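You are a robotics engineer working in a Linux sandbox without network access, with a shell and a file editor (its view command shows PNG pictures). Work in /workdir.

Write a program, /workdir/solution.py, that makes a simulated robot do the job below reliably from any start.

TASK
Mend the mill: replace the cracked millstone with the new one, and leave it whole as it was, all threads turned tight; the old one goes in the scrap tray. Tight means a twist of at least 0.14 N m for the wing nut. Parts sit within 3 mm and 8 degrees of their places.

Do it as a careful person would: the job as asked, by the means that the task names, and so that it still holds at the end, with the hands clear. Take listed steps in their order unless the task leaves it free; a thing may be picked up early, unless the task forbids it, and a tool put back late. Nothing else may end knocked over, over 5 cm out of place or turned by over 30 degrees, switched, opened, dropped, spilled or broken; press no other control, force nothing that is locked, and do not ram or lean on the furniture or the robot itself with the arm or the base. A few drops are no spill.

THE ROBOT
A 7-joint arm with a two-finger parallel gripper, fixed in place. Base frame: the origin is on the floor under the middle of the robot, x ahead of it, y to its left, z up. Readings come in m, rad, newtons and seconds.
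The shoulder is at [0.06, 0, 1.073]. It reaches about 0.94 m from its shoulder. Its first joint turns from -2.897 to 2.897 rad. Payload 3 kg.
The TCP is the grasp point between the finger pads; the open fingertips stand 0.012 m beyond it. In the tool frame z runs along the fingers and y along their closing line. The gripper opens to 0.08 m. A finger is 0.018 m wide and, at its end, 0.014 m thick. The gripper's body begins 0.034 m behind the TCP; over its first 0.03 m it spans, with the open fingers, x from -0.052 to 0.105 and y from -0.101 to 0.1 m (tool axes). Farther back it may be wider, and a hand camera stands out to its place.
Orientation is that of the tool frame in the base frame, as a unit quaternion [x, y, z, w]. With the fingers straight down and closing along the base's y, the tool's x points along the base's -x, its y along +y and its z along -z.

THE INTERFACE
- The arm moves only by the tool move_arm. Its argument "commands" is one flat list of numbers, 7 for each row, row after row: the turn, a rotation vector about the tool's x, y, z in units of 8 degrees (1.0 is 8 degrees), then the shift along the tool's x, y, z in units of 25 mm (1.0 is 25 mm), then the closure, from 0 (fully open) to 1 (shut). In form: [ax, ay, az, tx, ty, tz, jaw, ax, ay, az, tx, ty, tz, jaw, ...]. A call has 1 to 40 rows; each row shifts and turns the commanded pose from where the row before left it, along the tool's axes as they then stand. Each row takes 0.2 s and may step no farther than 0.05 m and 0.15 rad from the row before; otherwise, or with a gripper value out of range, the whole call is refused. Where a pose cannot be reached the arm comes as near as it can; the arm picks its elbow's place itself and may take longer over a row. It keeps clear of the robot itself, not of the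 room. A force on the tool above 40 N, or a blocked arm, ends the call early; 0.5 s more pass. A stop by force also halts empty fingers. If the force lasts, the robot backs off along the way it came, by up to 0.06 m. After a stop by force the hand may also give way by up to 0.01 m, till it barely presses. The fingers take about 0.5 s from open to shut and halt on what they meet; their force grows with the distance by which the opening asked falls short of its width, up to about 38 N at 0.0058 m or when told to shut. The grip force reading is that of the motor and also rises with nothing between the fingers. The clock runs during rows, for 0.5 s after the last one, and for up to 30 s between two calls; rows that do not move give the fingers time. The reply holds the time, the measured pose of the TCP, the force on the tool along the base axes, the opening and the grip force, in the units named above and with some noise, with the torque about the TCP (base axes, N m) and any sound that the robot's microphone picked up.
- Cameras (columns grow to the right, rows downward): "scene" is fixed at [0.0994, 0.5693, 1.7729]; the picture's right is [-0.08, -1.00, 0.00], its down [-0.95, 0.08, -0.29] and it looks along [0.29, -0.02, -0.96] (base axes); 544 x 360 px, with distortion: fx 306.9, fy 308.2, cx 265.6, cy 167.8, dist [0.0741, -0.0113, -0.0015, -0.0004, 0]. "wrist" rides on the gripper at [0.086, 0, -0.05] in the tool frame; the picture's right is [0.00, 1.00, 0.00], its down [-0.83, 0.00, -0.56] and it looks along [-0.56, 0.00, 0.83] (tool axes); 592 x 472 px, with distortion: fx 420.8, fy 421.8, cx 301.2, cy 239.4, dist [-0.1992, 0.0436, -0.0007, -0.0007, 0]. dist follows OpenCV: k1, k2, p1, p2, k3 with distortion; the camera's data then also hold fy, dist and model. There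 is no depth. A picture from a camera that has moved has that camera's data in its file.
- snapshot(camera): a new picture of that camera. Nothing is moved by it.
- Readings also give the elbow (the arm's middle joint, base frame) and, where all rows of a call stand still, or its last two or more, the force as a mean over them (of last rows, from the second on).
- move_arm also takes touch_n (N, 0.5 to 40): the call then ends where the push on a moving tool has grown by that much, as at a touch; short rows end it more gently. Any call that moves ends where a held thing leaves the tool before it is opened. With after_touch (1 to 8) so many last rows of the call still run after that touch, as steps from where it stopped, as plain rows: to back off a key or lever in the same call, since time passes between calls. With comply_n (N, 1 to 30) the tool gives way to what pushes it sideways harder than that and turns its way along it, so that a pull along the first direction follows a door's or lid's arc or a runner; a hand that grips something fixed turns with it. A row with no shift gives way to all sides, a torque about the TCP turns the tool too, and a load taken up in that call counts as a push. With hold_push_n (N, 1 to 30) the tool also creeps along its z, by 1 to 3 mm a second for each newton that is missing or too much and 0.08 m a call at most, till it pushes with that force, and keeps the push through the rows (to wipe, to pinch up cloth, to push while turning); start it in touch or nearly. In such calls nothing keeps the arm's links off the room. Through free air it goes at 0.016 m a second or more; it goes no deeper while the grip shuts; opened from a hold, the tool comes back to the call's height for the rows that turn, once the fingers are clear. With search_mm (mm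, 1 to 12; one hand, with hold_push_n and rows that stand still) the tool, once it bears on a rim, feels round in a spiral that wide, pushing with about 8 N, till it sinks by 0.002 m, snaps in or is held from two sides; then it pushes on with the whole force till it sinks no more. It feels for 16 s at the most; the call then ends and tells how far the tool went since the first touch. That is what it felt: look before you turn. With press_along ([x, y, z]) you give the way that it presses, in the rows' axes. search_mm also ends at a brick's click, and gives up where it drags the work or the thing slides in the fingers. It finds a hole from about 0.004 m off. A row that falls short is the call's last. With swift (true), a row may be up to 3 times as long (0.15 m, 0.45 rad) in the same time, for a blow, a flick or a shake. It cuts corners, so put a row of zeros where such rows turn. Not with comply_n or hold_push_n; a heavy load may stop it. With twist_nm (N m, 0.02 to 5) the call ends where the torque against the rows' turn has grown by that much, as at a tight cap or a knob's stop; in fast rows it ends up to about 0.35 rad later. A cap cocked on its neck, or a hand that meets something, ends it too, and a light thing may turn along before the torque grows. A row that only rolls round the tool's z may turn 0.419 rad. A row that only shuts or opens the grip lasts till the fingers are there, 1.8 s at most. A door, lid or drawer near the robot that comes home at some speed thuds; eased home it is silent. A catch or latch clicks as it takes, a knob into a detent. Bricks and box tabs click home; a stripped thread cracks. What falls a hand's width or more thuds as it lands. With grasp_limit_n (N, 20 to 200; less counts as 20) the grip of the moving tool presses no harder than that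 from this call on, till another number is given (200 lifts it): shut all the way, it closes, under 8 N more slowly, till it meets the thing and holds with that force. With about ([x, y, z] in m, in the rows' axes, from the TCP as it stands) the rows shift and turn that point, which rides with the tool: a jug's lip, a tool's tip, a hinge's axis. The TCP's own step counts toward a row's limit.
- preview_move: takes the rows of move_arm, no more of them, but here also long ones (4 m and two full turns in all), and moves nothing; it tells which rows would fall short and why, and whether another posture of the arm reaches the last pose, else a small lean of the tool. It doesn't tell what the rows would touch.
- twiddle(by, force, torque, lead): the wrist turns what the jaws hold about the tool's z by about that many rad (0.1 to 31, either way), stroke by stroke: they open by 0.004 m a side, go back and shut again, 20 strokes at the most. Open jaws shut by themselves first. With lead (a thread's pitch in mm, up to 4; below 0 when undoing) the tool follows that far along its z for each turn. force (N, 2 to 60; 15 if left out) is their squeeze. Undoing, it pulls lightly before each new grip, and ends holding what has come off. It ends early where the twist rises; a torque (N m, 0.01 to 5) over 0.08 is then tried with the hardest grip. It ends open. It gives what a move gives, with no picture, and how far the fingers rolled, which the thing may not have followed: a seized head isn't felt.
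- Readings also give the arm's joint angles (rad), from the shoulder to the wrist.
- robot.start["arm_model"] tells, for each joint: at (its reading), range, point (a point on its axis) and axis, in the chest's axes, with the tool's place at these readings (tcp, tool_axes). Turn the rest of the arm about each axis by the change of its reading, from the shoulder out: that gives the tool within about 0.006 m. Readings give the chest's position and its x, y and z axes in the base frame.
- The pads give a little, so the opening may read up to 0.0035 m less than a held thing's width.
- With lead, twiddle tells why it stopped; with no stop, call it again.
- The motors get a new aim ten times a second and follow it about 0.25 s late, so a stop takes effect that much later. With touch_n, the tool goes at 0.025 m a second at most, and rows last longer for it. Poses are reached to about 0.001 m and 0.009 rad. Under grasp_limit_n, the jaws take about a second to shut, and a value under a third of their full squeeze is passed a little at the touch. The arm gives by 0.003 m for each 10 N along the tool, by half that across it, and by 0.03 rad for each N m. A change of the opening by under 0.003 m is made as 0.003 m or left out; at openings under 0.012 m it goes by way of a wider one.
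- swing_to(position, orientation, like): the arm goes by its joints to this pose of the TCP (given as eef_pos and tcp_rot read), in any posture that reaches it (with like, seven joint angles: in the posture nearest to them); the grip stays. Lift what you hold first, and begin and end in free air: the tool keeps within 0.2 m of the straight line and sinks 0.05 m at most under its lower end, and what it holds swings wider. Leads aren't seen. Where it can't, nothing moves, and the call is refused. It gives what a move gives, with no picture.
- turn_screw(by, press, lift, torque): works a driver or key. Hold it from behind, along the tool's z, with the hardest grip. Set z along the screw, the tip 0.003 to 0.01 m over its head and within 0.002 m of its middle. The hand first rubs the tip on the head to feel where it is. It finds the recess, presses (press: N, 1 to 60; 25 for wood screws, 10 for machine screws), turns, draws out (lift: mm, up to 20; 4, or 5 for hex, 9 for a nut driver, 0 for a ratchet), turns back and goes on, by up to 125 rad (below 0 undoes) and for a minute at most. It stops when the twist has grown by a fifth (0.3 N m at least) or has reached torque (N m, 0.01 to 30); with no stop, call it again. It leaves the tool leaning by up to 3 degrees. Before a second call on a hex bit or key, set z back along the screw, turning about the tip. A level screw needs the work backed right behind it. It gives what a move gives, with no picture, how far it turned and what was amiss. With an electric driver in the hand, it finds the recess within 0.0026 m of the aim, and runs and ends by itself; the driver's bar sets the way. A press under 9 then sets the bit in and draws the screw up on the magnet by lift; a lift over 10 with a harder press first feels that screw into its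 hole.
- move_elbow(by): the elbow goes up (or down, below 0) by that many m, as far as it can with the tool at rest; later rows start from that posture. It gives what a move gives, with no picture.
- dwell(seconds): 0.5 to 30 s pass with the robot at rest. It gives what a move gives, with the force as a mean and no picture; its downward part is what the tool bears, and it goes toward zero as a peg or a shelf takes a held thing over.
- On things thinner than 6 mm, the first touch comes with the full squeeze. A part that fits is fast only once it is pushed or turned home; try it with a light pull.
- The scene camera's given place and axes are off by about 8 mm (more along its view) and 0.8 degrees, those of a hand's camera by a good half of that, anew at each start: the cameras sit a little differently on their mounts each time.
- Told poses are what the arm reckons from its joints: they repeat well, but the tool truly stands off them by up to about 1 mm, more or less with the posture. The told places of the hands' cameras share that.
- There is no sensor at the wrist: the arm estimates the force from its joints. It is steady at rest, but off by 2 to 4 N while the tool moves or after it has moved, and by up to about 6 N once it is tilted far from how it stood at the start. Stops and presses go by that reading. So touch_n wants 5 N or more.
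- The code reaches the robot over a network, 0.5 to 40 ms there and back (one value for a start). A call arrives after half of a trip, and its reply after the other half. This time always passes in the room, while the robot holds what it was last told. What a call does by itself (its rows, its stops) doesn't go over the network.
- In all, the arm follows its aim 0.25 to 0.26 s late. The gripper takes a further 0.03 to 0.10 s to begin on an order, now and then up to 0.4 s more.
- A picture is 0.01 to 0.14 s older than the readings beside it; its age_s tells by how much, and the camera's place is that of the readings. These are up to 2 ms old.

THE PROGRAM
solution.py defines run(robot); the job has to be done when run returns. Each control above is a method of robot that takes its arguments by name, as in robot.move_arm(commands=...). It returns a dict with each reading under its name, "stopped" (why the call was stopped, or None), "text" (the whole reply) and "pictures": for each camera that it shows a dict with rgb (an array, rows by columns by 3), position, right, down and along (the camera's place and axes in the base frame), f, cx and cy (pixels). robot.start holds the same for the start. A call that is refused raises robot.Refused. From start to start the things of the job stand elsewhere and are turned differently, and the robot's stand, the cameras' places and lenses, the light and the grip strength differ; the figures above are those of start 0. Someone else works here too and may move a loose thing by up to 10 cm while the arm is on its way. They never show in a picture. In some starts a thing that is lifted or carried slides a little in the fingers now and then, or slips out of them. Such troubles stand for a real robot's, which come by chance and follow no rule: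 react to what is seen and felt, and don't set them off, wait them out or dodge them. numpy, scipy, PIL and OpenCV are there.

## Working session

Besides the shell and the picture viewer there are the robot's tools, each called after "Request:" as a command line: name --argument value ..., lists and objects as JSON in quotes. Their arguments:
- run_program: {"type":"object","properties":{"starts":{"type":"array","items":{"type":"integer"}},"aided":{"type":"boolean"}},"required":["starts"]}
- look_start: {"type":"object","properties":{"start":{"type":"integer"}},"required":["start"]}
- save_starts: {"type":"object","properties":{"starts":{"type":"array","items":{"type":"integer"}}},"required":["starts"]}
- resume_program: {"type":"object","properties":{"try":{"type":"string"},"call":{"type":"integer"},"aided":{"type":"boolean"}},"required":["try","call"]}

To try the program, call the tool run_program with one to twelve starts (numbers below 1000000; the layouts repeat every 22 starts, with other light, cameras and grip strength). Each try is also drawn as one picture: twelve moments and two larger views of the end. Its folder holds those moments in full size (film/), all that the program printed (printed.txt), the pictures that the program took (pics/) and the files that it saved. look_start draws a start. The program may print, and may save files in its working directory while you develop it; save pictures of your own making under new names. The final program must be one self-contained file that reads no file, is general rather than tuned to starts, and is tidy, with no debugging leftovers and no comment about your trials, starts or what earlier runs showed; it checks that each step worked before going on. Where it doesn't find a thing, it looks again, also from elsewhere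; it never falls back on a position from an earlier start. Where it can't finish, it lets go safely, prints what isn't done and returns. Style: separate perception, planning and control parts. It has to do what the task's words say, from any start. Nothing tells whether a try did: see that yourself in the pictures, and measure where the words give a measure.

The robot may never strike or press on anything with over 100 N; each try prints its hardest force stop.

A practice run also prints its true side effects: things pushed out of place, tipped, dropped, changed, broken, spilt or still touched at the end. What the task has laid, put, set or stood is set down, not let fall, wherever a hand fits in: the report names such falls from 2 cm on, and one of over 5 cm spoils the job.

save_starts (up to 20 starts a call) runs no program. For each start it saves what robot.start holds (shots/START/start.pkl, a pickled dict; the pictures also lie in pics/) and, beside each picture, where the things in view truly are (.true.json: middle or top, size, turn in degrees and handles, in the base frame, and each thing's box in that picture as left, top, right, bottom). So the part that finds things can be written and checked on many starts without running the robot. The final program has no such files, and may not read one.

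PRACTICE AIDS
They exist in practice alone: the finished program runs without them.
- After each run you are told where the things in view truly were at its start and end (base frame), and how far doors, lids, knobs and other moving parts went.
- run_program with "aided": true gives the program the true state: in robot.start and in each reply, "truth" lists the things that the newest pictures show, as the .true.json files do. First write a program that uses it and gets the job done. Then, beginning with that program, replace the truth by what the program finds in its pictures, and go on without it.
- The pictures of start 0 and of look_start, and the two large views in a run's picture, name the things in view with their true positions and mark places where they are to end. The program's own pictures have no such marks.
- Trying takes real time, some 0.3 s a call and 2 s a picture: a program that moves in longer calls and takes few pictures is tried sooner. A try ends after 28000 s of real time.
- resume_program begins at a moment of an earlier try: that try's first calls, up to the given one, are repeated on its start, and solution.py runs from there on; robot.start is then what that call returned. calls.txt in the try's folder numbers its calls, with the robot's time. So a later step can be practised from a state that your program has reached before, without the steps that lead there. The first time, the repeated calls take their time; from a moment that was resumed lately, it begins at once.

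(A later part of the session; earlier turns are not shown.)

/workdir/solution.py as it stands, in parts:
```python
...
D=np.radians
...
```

View /workdir/dev/b.png

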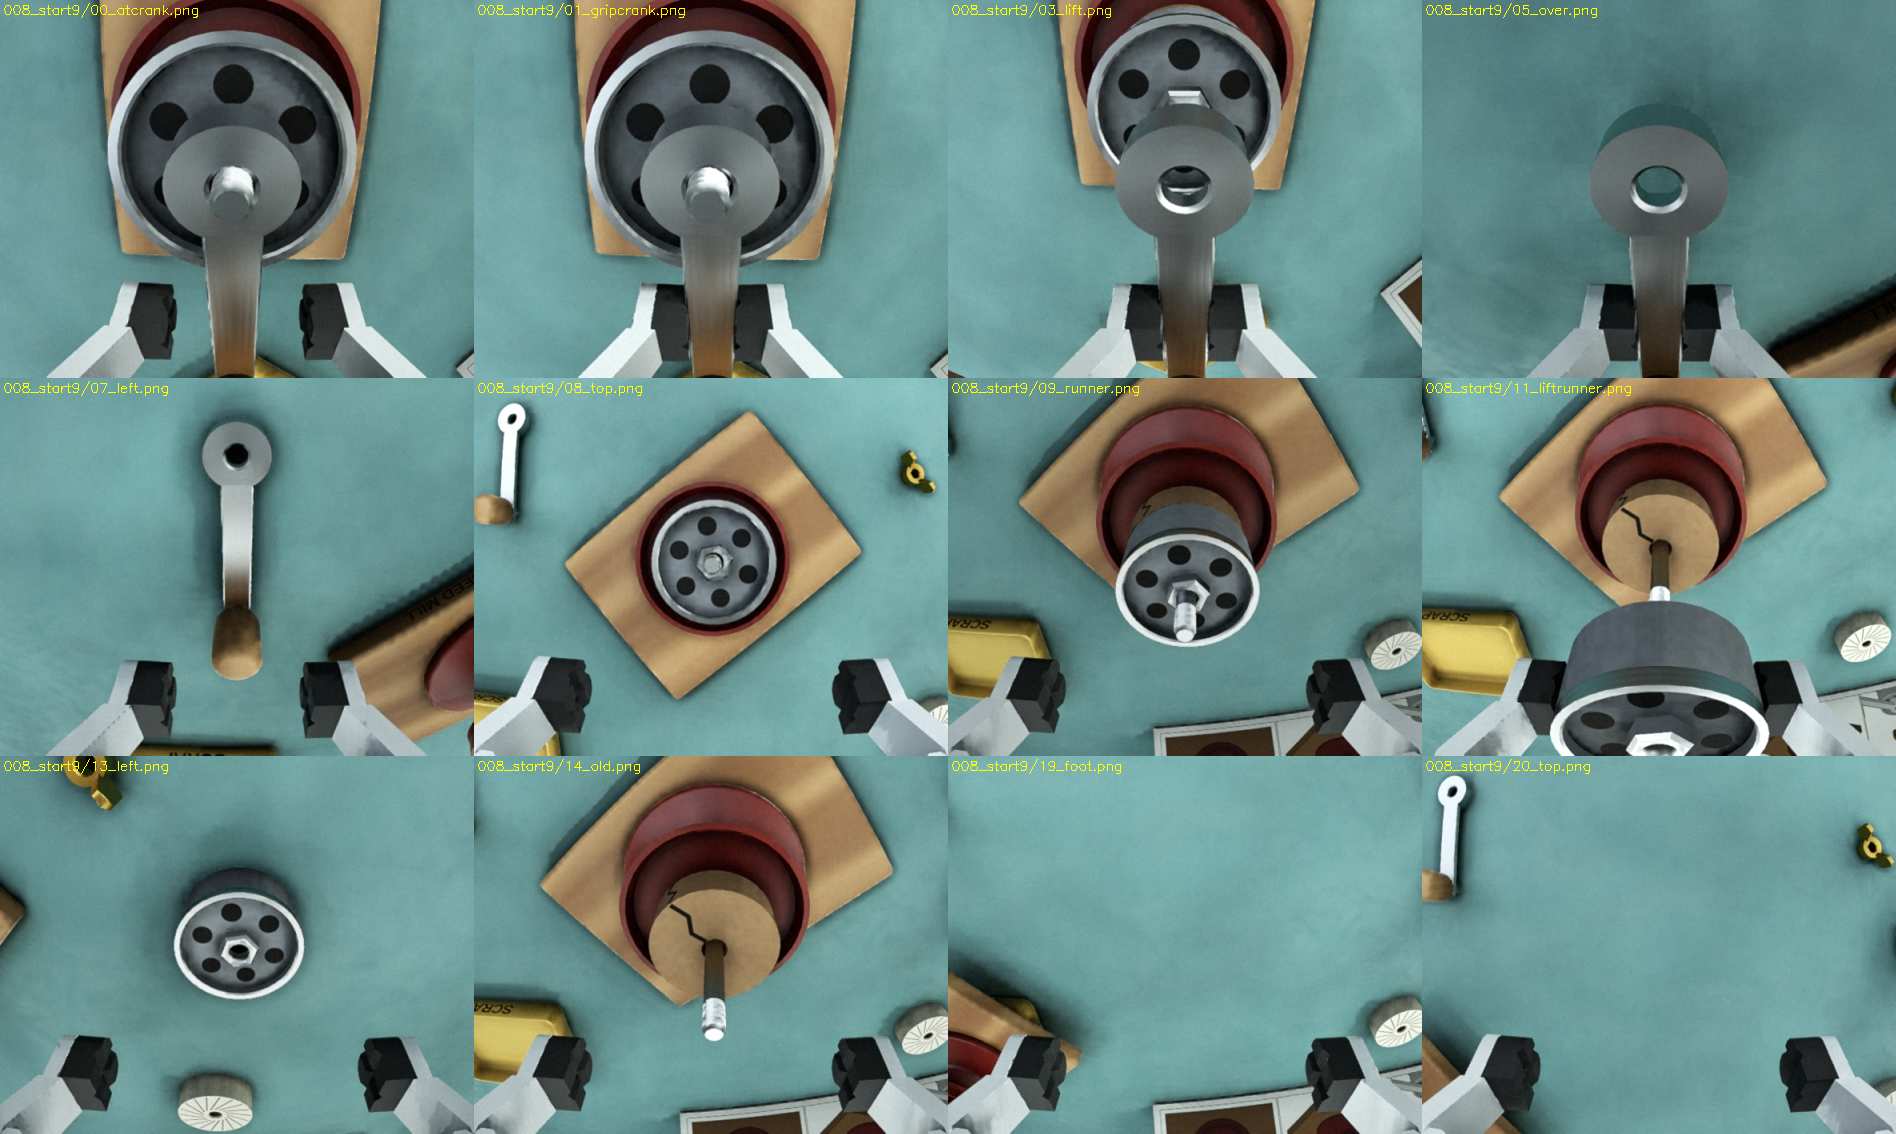

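View /workdir/dev/c.png

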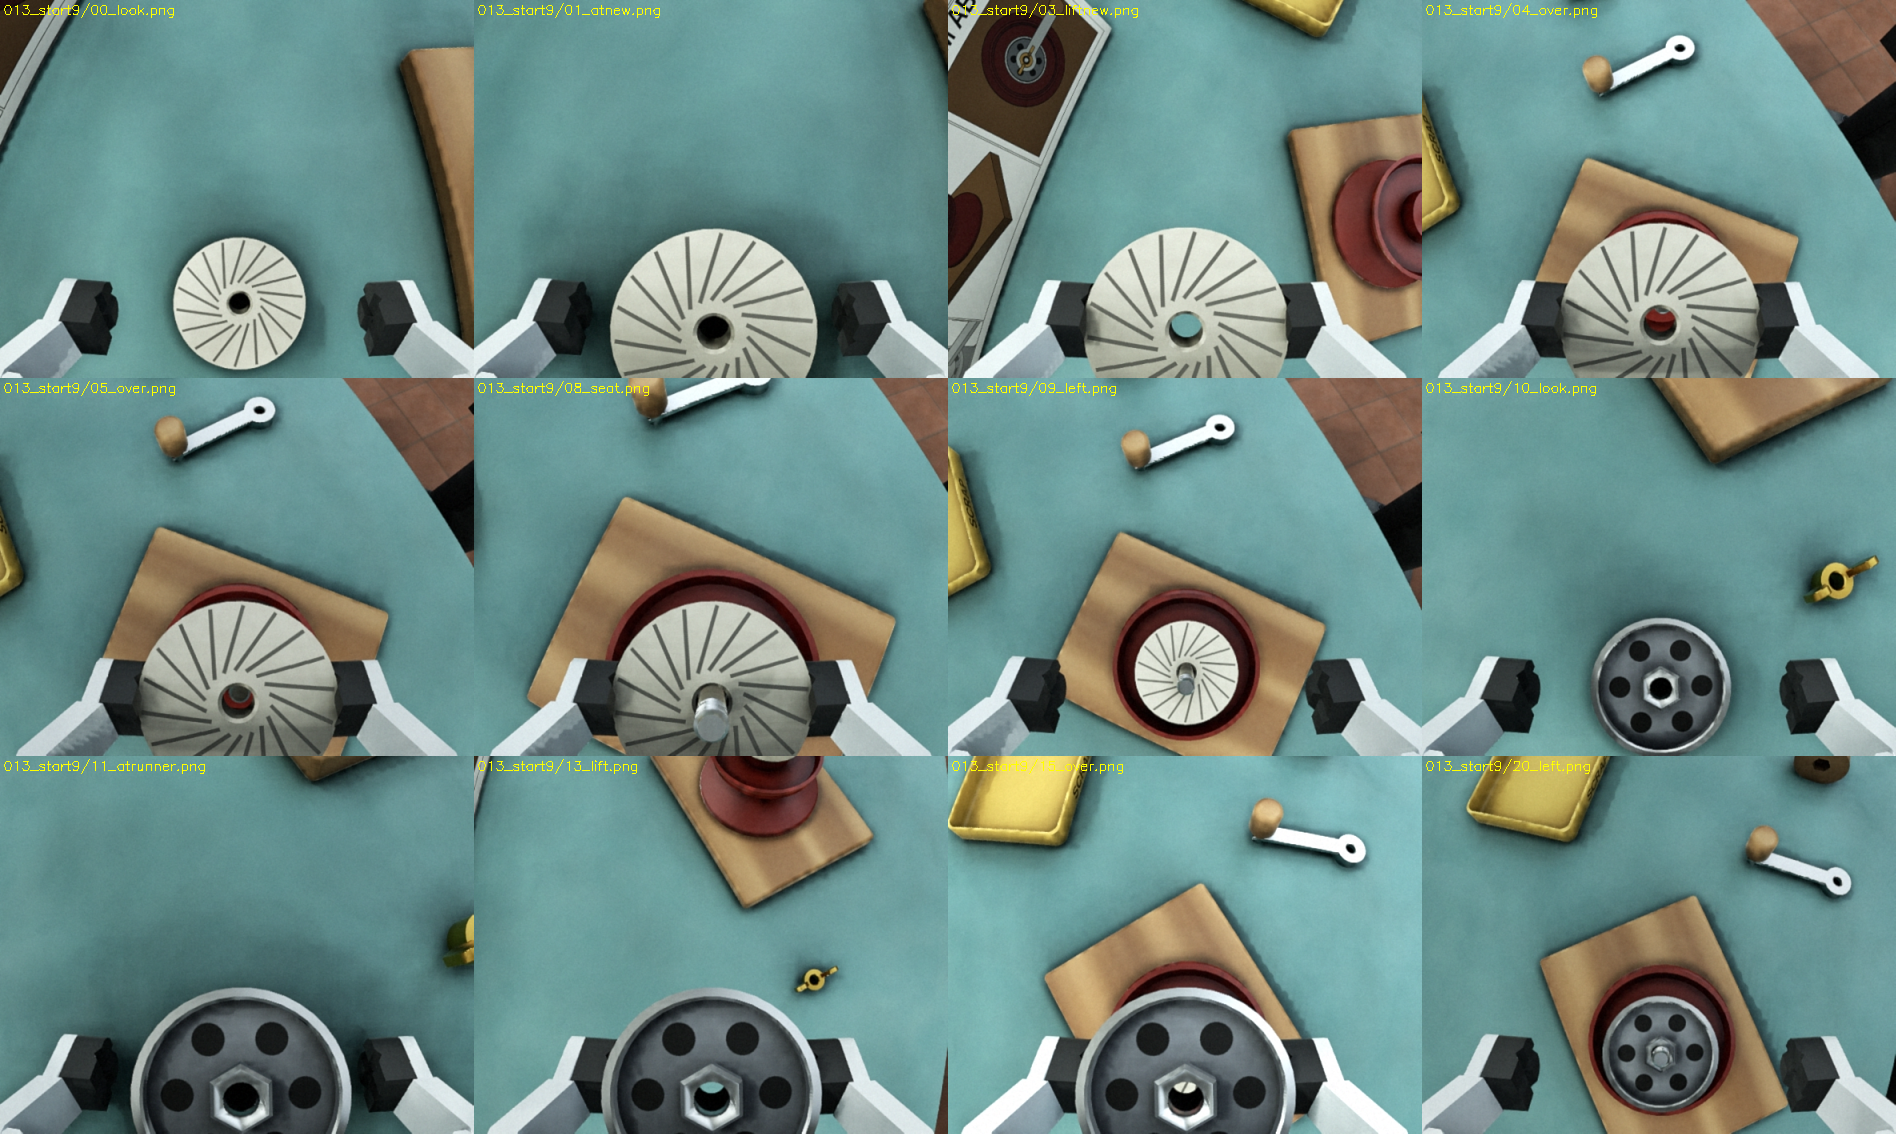

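```bash
cd /workdir; python - <<'E'
import pickle,numpy as np,json
st=pickle.load(open('shots/0/start.pkl','rb'))
print(st['arm_model'])
for s in range(20):
    t=json.load(open(f'shots/{s}/pics/000_scene.true.json'))['things']
    d={x['name']:x for x in t}
    def pol(c): return '%.2f/%4.0f'%(np.hypot(c[0]-.06,c[1]),np.degrees(np.arctan2(c[1],c[0]-.06)))
    print(s,'mill',pol(d['seed mill foot']['centre']),d['seed mill foot']['yaw'],'new',pol(d['new millstone']['centre']) if 'new millstone' in d else None,'tray',pol(d['scrap tray']['top']) if 'scrap tray' in d else None,d.get('scrap tray',{}).get('yaw'), [k for k in d if 'leaf' in k])
E
tail -30 runs/013_start9/printed.txt | cut -c1-250; python dev/kin0.py | head -40
```

```text
{'at': [0.3194, -0.77458, -0.07103, 2.59565, -0.05166, 1.31982, 0.28047], 'range': [[-2.86234, 2.86234], [-1.72788, 1.72788], [-2.86234, 2.86234], [0.10472, 3.03687], [-2.86234, 2.86234], [-0.57596, 3.12414], [-3.64774, 2.07694]], 'point': [[0.06, 0.0, 0.0], [0.06, 0.0, 0.0], [-0.1498, -0.0694, 0.2258], [-0.0922, -0.0565, 0.2834], [0.286, 0.0484, 0.2678], [0.286, 0.0484, 0.2678], [0.3705, 0.0728, 0.1608]], 'axis': [[0.0, 0.0, 1.0], [-0.3141, 0.9494, 0.0], [-0.6641, -0.2197, 0.7147], [-0.2651, 0.963, 0.0497], [0.9305, 0.269, -0.2485], [-0.2778, 0.9607, -0.0003], [-0.0001, -0.0003, -1.0]], 'slides': [False, False, False, False, False, False, False], 'tcp': [0.3705, 0.0728, 0.0608], 'tool_axes': [[-1.0, -0.0009, 0.0001], [-0.0009, 1.0, -0.0003], [-0.0001, -0.0003, -1.0]]}
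0 mill 0.67/  59 -33.0 new 0.65/  80 tray 0.74/  34 -45.0 []
1 mill 0.76/  46 -70.0 new 0.59/  53 tray 0.82/  27 -45.0 []
2 mill 0.63/  -4 -23.0 new 0.55/  11 tray 0.70/ -29 -90.0 []
3 mill 0.67/  49 19.0 new 0.53/  72 tray 0.71/  29 -45.0 []
4 mill 0.80/  60 -26.0 new 0.68/  48 tray 0.77/  26 -45.0 []
go err [ 0.2  1.  32.9] t 313.0 p [0.5772, -0.017, 0.8664] yaw -115.9 F [0.8, 3.0, -1.3] M [-0.08, -0.15, 0.14] gap 0.0556 26.5 q7 -0.517 stopped in row 7: the force on the tool  stops so far: 1, the hardest at 41 N
     new millstone [0.576, -0.019, 0.858] -10.0 1 [0.847, 0.869]
grip t 314.0 p [0.5764, -0.0193, 0.8665] yaw -115.9 F [-1.2, -0.3, 1.8] M [-0.03, -0.22, 0.04] gap 0.0797 0.1 q7 -0.518  stops so far: 1, the hardest at 41 N
go err [-1.6 -2.2  0. ] t 315.1 p [0.5754, -0.0202, 0.94] yaw -115.9 F [-0.7, -0.7, 0.3] M [0.15, -0.17, 0.17] gap 0.0797 0.0 q7 -0.607  stops so far: 1, the hardest at 41 N
     new millstone [0.577, -0.019, 0.837] -9.0 2 [0.826, 0.848]
     seed mill foot [0.577, -0.018, 0.815] -51.0 0 [0.74, 0.89]
go err [-0.4 -0.7 -0.7] t 317.5 p [0.5796, 0.2203, 0.9393] yaw -80.1 F [-0.2, 0.9, -0.6] M [-0.03, -0.36, 0.21] gap 0.0797 0.0 q7 -0.691  stops so far: 1, the hardest at 41 N
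go err [ 0.2 -1.1 -1.5] t 323.2 p [0.5802, 0.2199, 0.8085] yaw -80.0 F [-0.8, 0.3, 1.0] M [-0.11, -0.18, 0.37] gap 0.0797 0.1 q7 -0.534  stops so far: 1, the hardest at 41 N
go err [ 0.8 -0.7  0.3] t 325.8 p [0.5808, 0.2203, 0.7563] yaw -80.0 F [-2.8, -1.4, 2.0] M [0.04, -0.55, 0.15] gap 0.0797 0.1 q7 -0.476  stops so far: 1, the hardest at 41 N
grip t 327.3 p [0.5809, 0.2203, 0.7564] yaw -79.9 F [0.0, -0.9, 1.2] M [0.04, -0.26, 0.1] gap 0.0571 28.8 q7 -0.48  stops so far: 1, the hardest at 41 N
     runner stone [0.581, 0.221, 0.754] -49.0 0 [0.74, 0.768]
go err [-0.1 -0.3 -0.9] t 329.2 p [0.5799, 0.2207, 0.9391] yaw -80.0 F [-1.1, 0.4, -1.9] M [-0.15, -0.33, 0.11] gap 0.0571 29.1 q7 -0.691  stops so far: 1, the hardest at 41 N
     runner stone [0.58, 0.221, 0.937] -49.0 0 [0.923, 0.951]
go err [0.2 0.7 0.7] t 331.4 p [0.5772, -0.0173, 0.9407] yaw -82.0 F [-1.3, 1.8, -1.2] M [-0.22, -0.47, 0.19] gap 0.0571 28.5 q7 -0.838  stops so far: 1, the hardest at 41 N
     runner stone [0.577, -0.017, 0.938] -51.0 0 [0.924, 0.953]
go err [0.2 0.3 0.5] t 332.8 p [0.5772, -0.0177, 0.9155] yaw -81.9 F [0.3, -0.2, -0.4] M [0.12, -0.23, -0.06] gap 0.0571 29.1 q7 -0.787  stops so far: 1, the hardest at 41 N
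     runner stone [0.577, -0.017, 0.913] -51.0 0 [0.899, 0.927]
go err [ 0.  -0.3  9.6] t 337.3 p [0.577, -0.0183, 0.8636] yaw -81.9 F [0.1, 0.8, 1.2] M [-0.01, -0.2, 0.14] gap 0.0571 28.8 q7 -0.684 stopped in row 20: the force on the tool stops so far: 1, the hardest at 41 N
     runner stone [0.577, -0.017, 0.861] -51.0 0 [0.847, 0.875]
go err [ 0.  -0.3  2. ] t 338.4 p [0.577, -0.0183, 0.8636] yaw -81.9 F [-0.9, 0.2, 6.0] M [-0.01, -0.16, 0.15] gap 0.0571 29.4 q7 -0.684  stops so far: 1, the hardest at 41 N
turn282 err [ 0.2 -0.3  1.9] t 339.4 p [0.5772, -0.0183, 0.8635] yaw -78.4 F [-1.1, -1.7, 7.0] M [-0.06, -0.07, 0.24] gap 0.0571 29.0 q7 -0.689  stops so far: 1, the hardest at 41 N
     runner stone [0.577, -0.017, 0.861] -47.0 1 [0.846, 0.876]
turn286 err [-0.1 -0.1 -2.3] t 340.3 p [0.5769, -0.0181, 0.8593] yaw -74.4 F [-0.7, -1.8, -0.3] M [0.02, -0.2, -0.04] gap 0.0571 28.6 q7 -0.688  stops so far: 1, the hardest at 41 N
     runner stone [0.577, -0.017, 0.857] -43.0 1 [0.842, 0.872]
go err [ 0.2 -0.2  4.6] t 341.6 p [0.5772, -0.0182, 0.8586] yaw -74.2 F [-2.0, -0.9, 1.4] M [0.07, -0.33, 0.25] gap 0.057 28.9 q7 -0.688 stopped in row 4: the force on the tool  stops so far: 1, the hardest at 41 N
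     runner stone [0.577, -0.017, 0.856] -43.0 1 [0.842, 0.871]
grip t 342.6 p [0.5772, -0.0182, 0.8586] yaw -74.3 F [-2.1, -0.4, 1.1] M [0.08, -0.39, 0.26] gap 0.0799 0.1 q7 -0.688  stops so far: 1, the hardest at 41 N
go err [-0.5  0.2 -0.3] t 343.7 p [0.5765, -0.0178, 0.9397] yaw -74.3 F [0.3, -0.2, 0.2] M [0.03, -0.37, 0.07] gap 0.0799 0.1 q7 -0.874  stops so far: 1, the hardest at 41 N
     runner stone [0.577, -0.017, 0.856] -43.0 0 [0.842, 0.87]
     seed mill foot [0.577, -0.018, 0.815] -51.0 0 [0.74, 0.89]
0 0.42 0.757 17/7 25/7 25/4 24/4 24/4 24/4 24/4 24/4 24/4 24/4 24/4 24/4 24/4 24/4 24/4 24/4 24/4 24/4 26/4 
0 0.49 0.835 14/7 20/7 22/7 28/7 34/4 34/4 34/4 34/4 34/4 34/4 34/4 34/4 34/4 34/4 34/4 34/4 34/4 25/7 21/7 
0 0.6 0.835  8/7 19/7 23/7 28/7 48/7 57/4 57/4 57/4 57/4 57/4 57/4 57/4 57/4 57/4 57/4 57/4 38/7 26/7 21/7 
0 0.78 0.835    x  5/7 19/7 28/7 38/2 38/2 38/2 38/2 38/2 38/2 38/2 38/2 38/2 38/2 38/2 38/2 38/2 24/7 13/7 
0 0.78 0.92    x  5/7 18/7 28/7 44/2 44/2 44/2 44/2 44/2 44/2 44/2 44/2 44/2 44/2 44/2 44/2 38/7 23/7 12/7 
0 0.6 0.757  9/7 21/7 26/7 28/7 48/7 59/2 59/2 59/2 59/2 59/2 59/2 59/2 59/2 59/2 59/2 58/7 38/7 27/7 24/7 
0 0.83 0.757    x    x    x    x    x    x    x    x    x    x    x    x    x    x    x    x    x    x    x 
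                30   50   70   90  110  130  150  170  190  210  230  250  270  290  310  330  350  370  390 
20 0.42 0.757 32/4 30/4 28/4 27/4 30/4 33/4 36/4 37/4 37/4 36/4 33/4 30/4 27/4 22/4 19/4 13/6  7/6  7/6 10/6 
20 0.49 0.835 33/4 32/4 34/4 37/4 41/4 45/4 47/4 49/4 49/4 48/4 45/4 41/4 37/4 33/4 31/4 28/4 24/4 24/4 27/7 
20 0.6 0.835 23/7 33/7 42/7 52/7 64/4 63/2 62/2 61/2 61/2 62/2 63/2 64/4 59/4 54/4 50/4 42/6 37/6 27/7 25/7 
20 0.78 0.835  5/7 20/7 29/7 35/2 20/4    x    x    x    x    x    x    x 35/2 41/2 45/2 47/2 43/7 26/7 17/7 
20 0.78 0.92  3/7 17/7 27/7 38/7    x    x    x    x    x    x    x    x 42/2 49/2 53/2 55/2 42/7 25/7 16/7 
20 0.6 0.757 32/7 41/7 46/7 53/7 56/2 54/2 53/2 52/2 52/2 53/2 54/2 56/2 57/2 54/6 43/6 34/6 29/6 28/7 27/7 
20 0.83 0.757    x  7/7    x    x    x    x    x    x    x    x    x    x    x    x 20/2    x    x    x    x 
                30   50   70   90  110  130  150  170  190  210  230  250  270  290  310  330  350  370  390 
45 0.42 0.757 25/4 28/4 31/4 34/4 41/4 48/4 54/4 57/4 57/4 54/4 48/4 41/4 34/4 23/4 14/6    x    x    x    x 
45 0.49 0.835 31/4 33/4 37/4 44/4 52/4 61/4 63/2 61/2 61/2 63/2 61/4 52/4 44/4 37/4 33/4  3/6    x    x    x 
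45 0.6 0.835 47/5 52/4 57/4 62/2 57/2 50/2 45/2 41/2 41/2 45/2 50/2 57/2 62/2 56/4 51/4 13/6    x    x  9/6 
45 0.78 0.835 41/7 46/2 40/2 26/2    x    x    x    x    x    x    x    x 26/2 39/2 43/2 35/6 21/6 21/6 21/7 
45 0.78 0.92 33/7 40/7 44/7 35/2    x    x    x    x    x    x    x    x 35/2 48/2 54/2 42/6 27/6 27/6 21/7 
45 0.6 0.757 38/5 57/4 56/2 51/2 47/2 41/2 36/2 32/2 32/2 36/2 41/2 47/2 51/2 50/2 30/6  8/6    x    x  2/6 
45 0.83 0.757    x    x    x    x    x    x    x    x    x    x    x    x    x    x    x    x    x    x    x 
                30   50   70   90  110  130  150  170  190  210  230  250  270  290  310  330  350  370  390 
55 0.42 0.757 22/4 27/4 32/4 37/4 47/4 55/4 56/2 54/2 54/2 56/2 55/4 47/4 37/4 25/4 18/6    x    x    x    x 
55 0.49 0.835 28/4 32/4 38/4 47/4 57/4 61/2 57/2 54/2 54/2 57/2 61/2 57/4 47/4 38/4 32/4    x    x    x    x 
55 0.6 0.835 36/5 51/4 58/4 58/2 52/2 43/2 34/2 23/2 23/2 34/2 43/2 52/2 58/2 57/4 51/4  6/6    x    x    x 
55 0.78 0.835 47/2 46/2 38/2 15/2    x    x    x    x    x    x    x    x 14/2 37/2 40/2 26/6  8/6  7/6 20/2 
55 0.78 0.92 51/7 52/7 47/2 30/2    x    x    x    x    x    x    x    x 29/2 47/2 52/2 32/6 13/6 13/6 23/7 
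55 0.6 0.757 30/5 57/4 53/2 47/2 42/2 34/2 24/2    x    x 24/2 34/2 42/2 47/2 45/2 24/2  3/6    x    x    x 
55 0.83 0.757    x    x    x    x    x    x    x    x    x    x    x    x    x    x    x    x    x    x    x 
                30   50   70   90  110  130  150  170  190  210  230  250  270  290  310  330  350  370  390 Traceback (most recent call last):
  File "<stdin>", line 8, in <module>
KeyError: 'top'
```

```bash
cd /workdir; cat > dev/ctl1.py <<'E'
import numpy as np, cv2, pickle
from scipy.spatial.transform import Rotation
rad=np.radians
UP=np.array([0,0,1.])
def turn(v): return Rotation.from_rotvec(v).as_matrix()
def frame(p=(0,0,0),R=np.eye(3)):
    T=np.eye(4);T[:3,:3]=R;T[:3,3]=p;return T
def hand(yaw,lean=0.,bank=0.): return turn(UP*yaw)@np.diag([1.,-1,-1])@turn([bank,lean,0])
SH=np.array([0.06,0.])
def to_polar(T):
    d=T[:2,3]-SH;az=np.arctan2(d[1],d[0]);g=-T[2,:3];ax=np.cross(g,UP);s=np.linalg.norm(ax)
    sw=ax/max(s,1e-9)*np.arctan2(s,g[2]);D=T[:3,:3]@turn(-sw);low=rad(48)-0.73*sw[1]
    return np.array([az,np.hypot(*d),T[2,3],low+(np.arctan2(D[1,0],D[0,0])-az-low)%(2*np.pi),sw[1],sw[0]])
def from_polar(s):
    return frame([SH[0]+s[1]*np.cos(s[0]),s[1]*np.sin(s[0]),s[2]],hand(s[0]+s[3],s[4],s[5]))
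class Arm:
    def __init__(s,robot):
        s.robot=robot;s.read(robot.start);s.aim=s.pose;s.jaw=0.;s.n=0
    def read(s,r):
        s.reply=r;s.pose=frame(r['eef_pos'],Rotation.from_quat(r['tcp_rot']).as_matrix())
    def rows(s,poses,step=0.04,astep=0.14):
        out=[];at=s.aim
        for T in poses:
            rv=Rotation.from_matrix(at[:3,:3].T@T[:3,:3]).as_rotvec();d=T[:3,3]-at[:3,3]
            n=max(1,int(np.ceil(max(np.linalg.norm(d)/step,np.linalg.norm(rv)/astep))))
            for i in range(n):out.append([*(rv/n/rad(8)),*((at[:3,:3]@turn(rv*i/n)).T@d/n/0.025),s.jaw])
            at=T
        return out
    def follow(s,poses,**kw):
        rows=s.rows(poses)
        for k in range(0,len(rows),40):
            s.read(s.robot.move_arm(commands=[float(v) for r in rows[k:k+40] for v in r],**kw))
            if s.reply['stopped']:break
        T=poses[-1];e=s.pose[:3,3]-T[:3,3];ea=Rotation.from_matrix(T[:3,:3].T@s.pose[:3,:3]).as_rotvec()
        s.aim=s.pose if s.reply['stopped'] or np.linalg.norm(e)>0.005 else frame(T[:3,3]+e/2,T[:3,:3]@turn(ea/2))
        print('t',s.reply['time_s'],'err',np.round(e*1000,1),np.round(np.degrees(ea),1),s.reply['joint angles'],s.reply['stopped'])
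    def travel(s,T,pull=0):
        a,b=to_polar(s.aim),to_polar(T);d=b-a
        n=max(1,int(np.ceil(max(np.linalg.norm(d[[0,1,2]]*[max(a[1],b[1]),1,1])/0.038,(abs(d[0]+d[3])+abs(d[4]))/0.135))))
        pull=max(0,(a[1]+b[1])/2-0.58) if abs(d[3])>1.5 and max(a[4],b[4])>0.2 else 0
        s.follow([from_polar(a+d*t-np.array([0,pull,0,0,0,0])*np.sin(np.pi*t)) for t in np.arange(1,n+1)/n])
    def snap(s,name,cam='wrist'):
        r=s.robot.snapshot(camera=cam)
        d=dict(r['pictures'][cam]);d['eef']=s.pose[:3,3];d['R']=s.pose[:3,:3];d['truth']=r.get('truth');d['gap']=s.reply['finger_gap'];d['q']=s.reply['joint angles']
        pickle.dump(d,open(f'{s.n:02d}_{name}.pkl','wb'));cv2.imwrite(f'{s.n:02d}_{name}.png',d['rgb'][:,:,::-1]);s.n+=1
        return r
def thing(r,name):
    t=r['truth']
    if isinstance(t,dict):t=t['things'] if 'things' in t else sum([v if isinstance(v,list) else v['things'] for v in t.values()],[])
    for x in t:
        if x['name']==name:return x
E
cat dev/ctl1.py > solution.py; cat >> solution.py <<'E'
def run(robot):
    a=Arm(robot)
    pickle.dump({k:v for k,v in robot.start.items()},open('start.pkl','wb'))
    m=thing(robot.start,'seed mill foot');c=np.array(m['centre']);my=rad(m['yaw'])
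    s=to_polar(frame(c,hand(0)));az,r=s[:2]
    a.travel(from_polar([az,0.45,1.15,np.pi,rad(15),0]));r1=a.snap('survey');a.snap('scene','scene')
    def at(z,rel,lean):return from_polar([az,r,z,rad(rel),rad(lean),0])
    for rel in (130,220,310):
        a.travel(at(1.0,rel,0));a.snap('vert')
    a.travel(at(0.98,290,45));a.snap('lean')
    a.travel(at(0.98,60,45));a.snap('lean')
    p=robot.preview_move(commands=[0,0,0,0,0,-1,0]+[0,0,0,0,0,30,0]);print({k:v for k,v in p.items() if k!='pictures'})
    n=thing(r1,'new millstone') or thing(robot.start,'new millstone')
    if n:
        s=to_polar(frame(n['centre'],hand(0)))
        a.travel(from_polar([s[0],s[1]-0.03,0.98,rad(45),rad(45),0]));a.snap('new')
E
```

```text
(no output)
```

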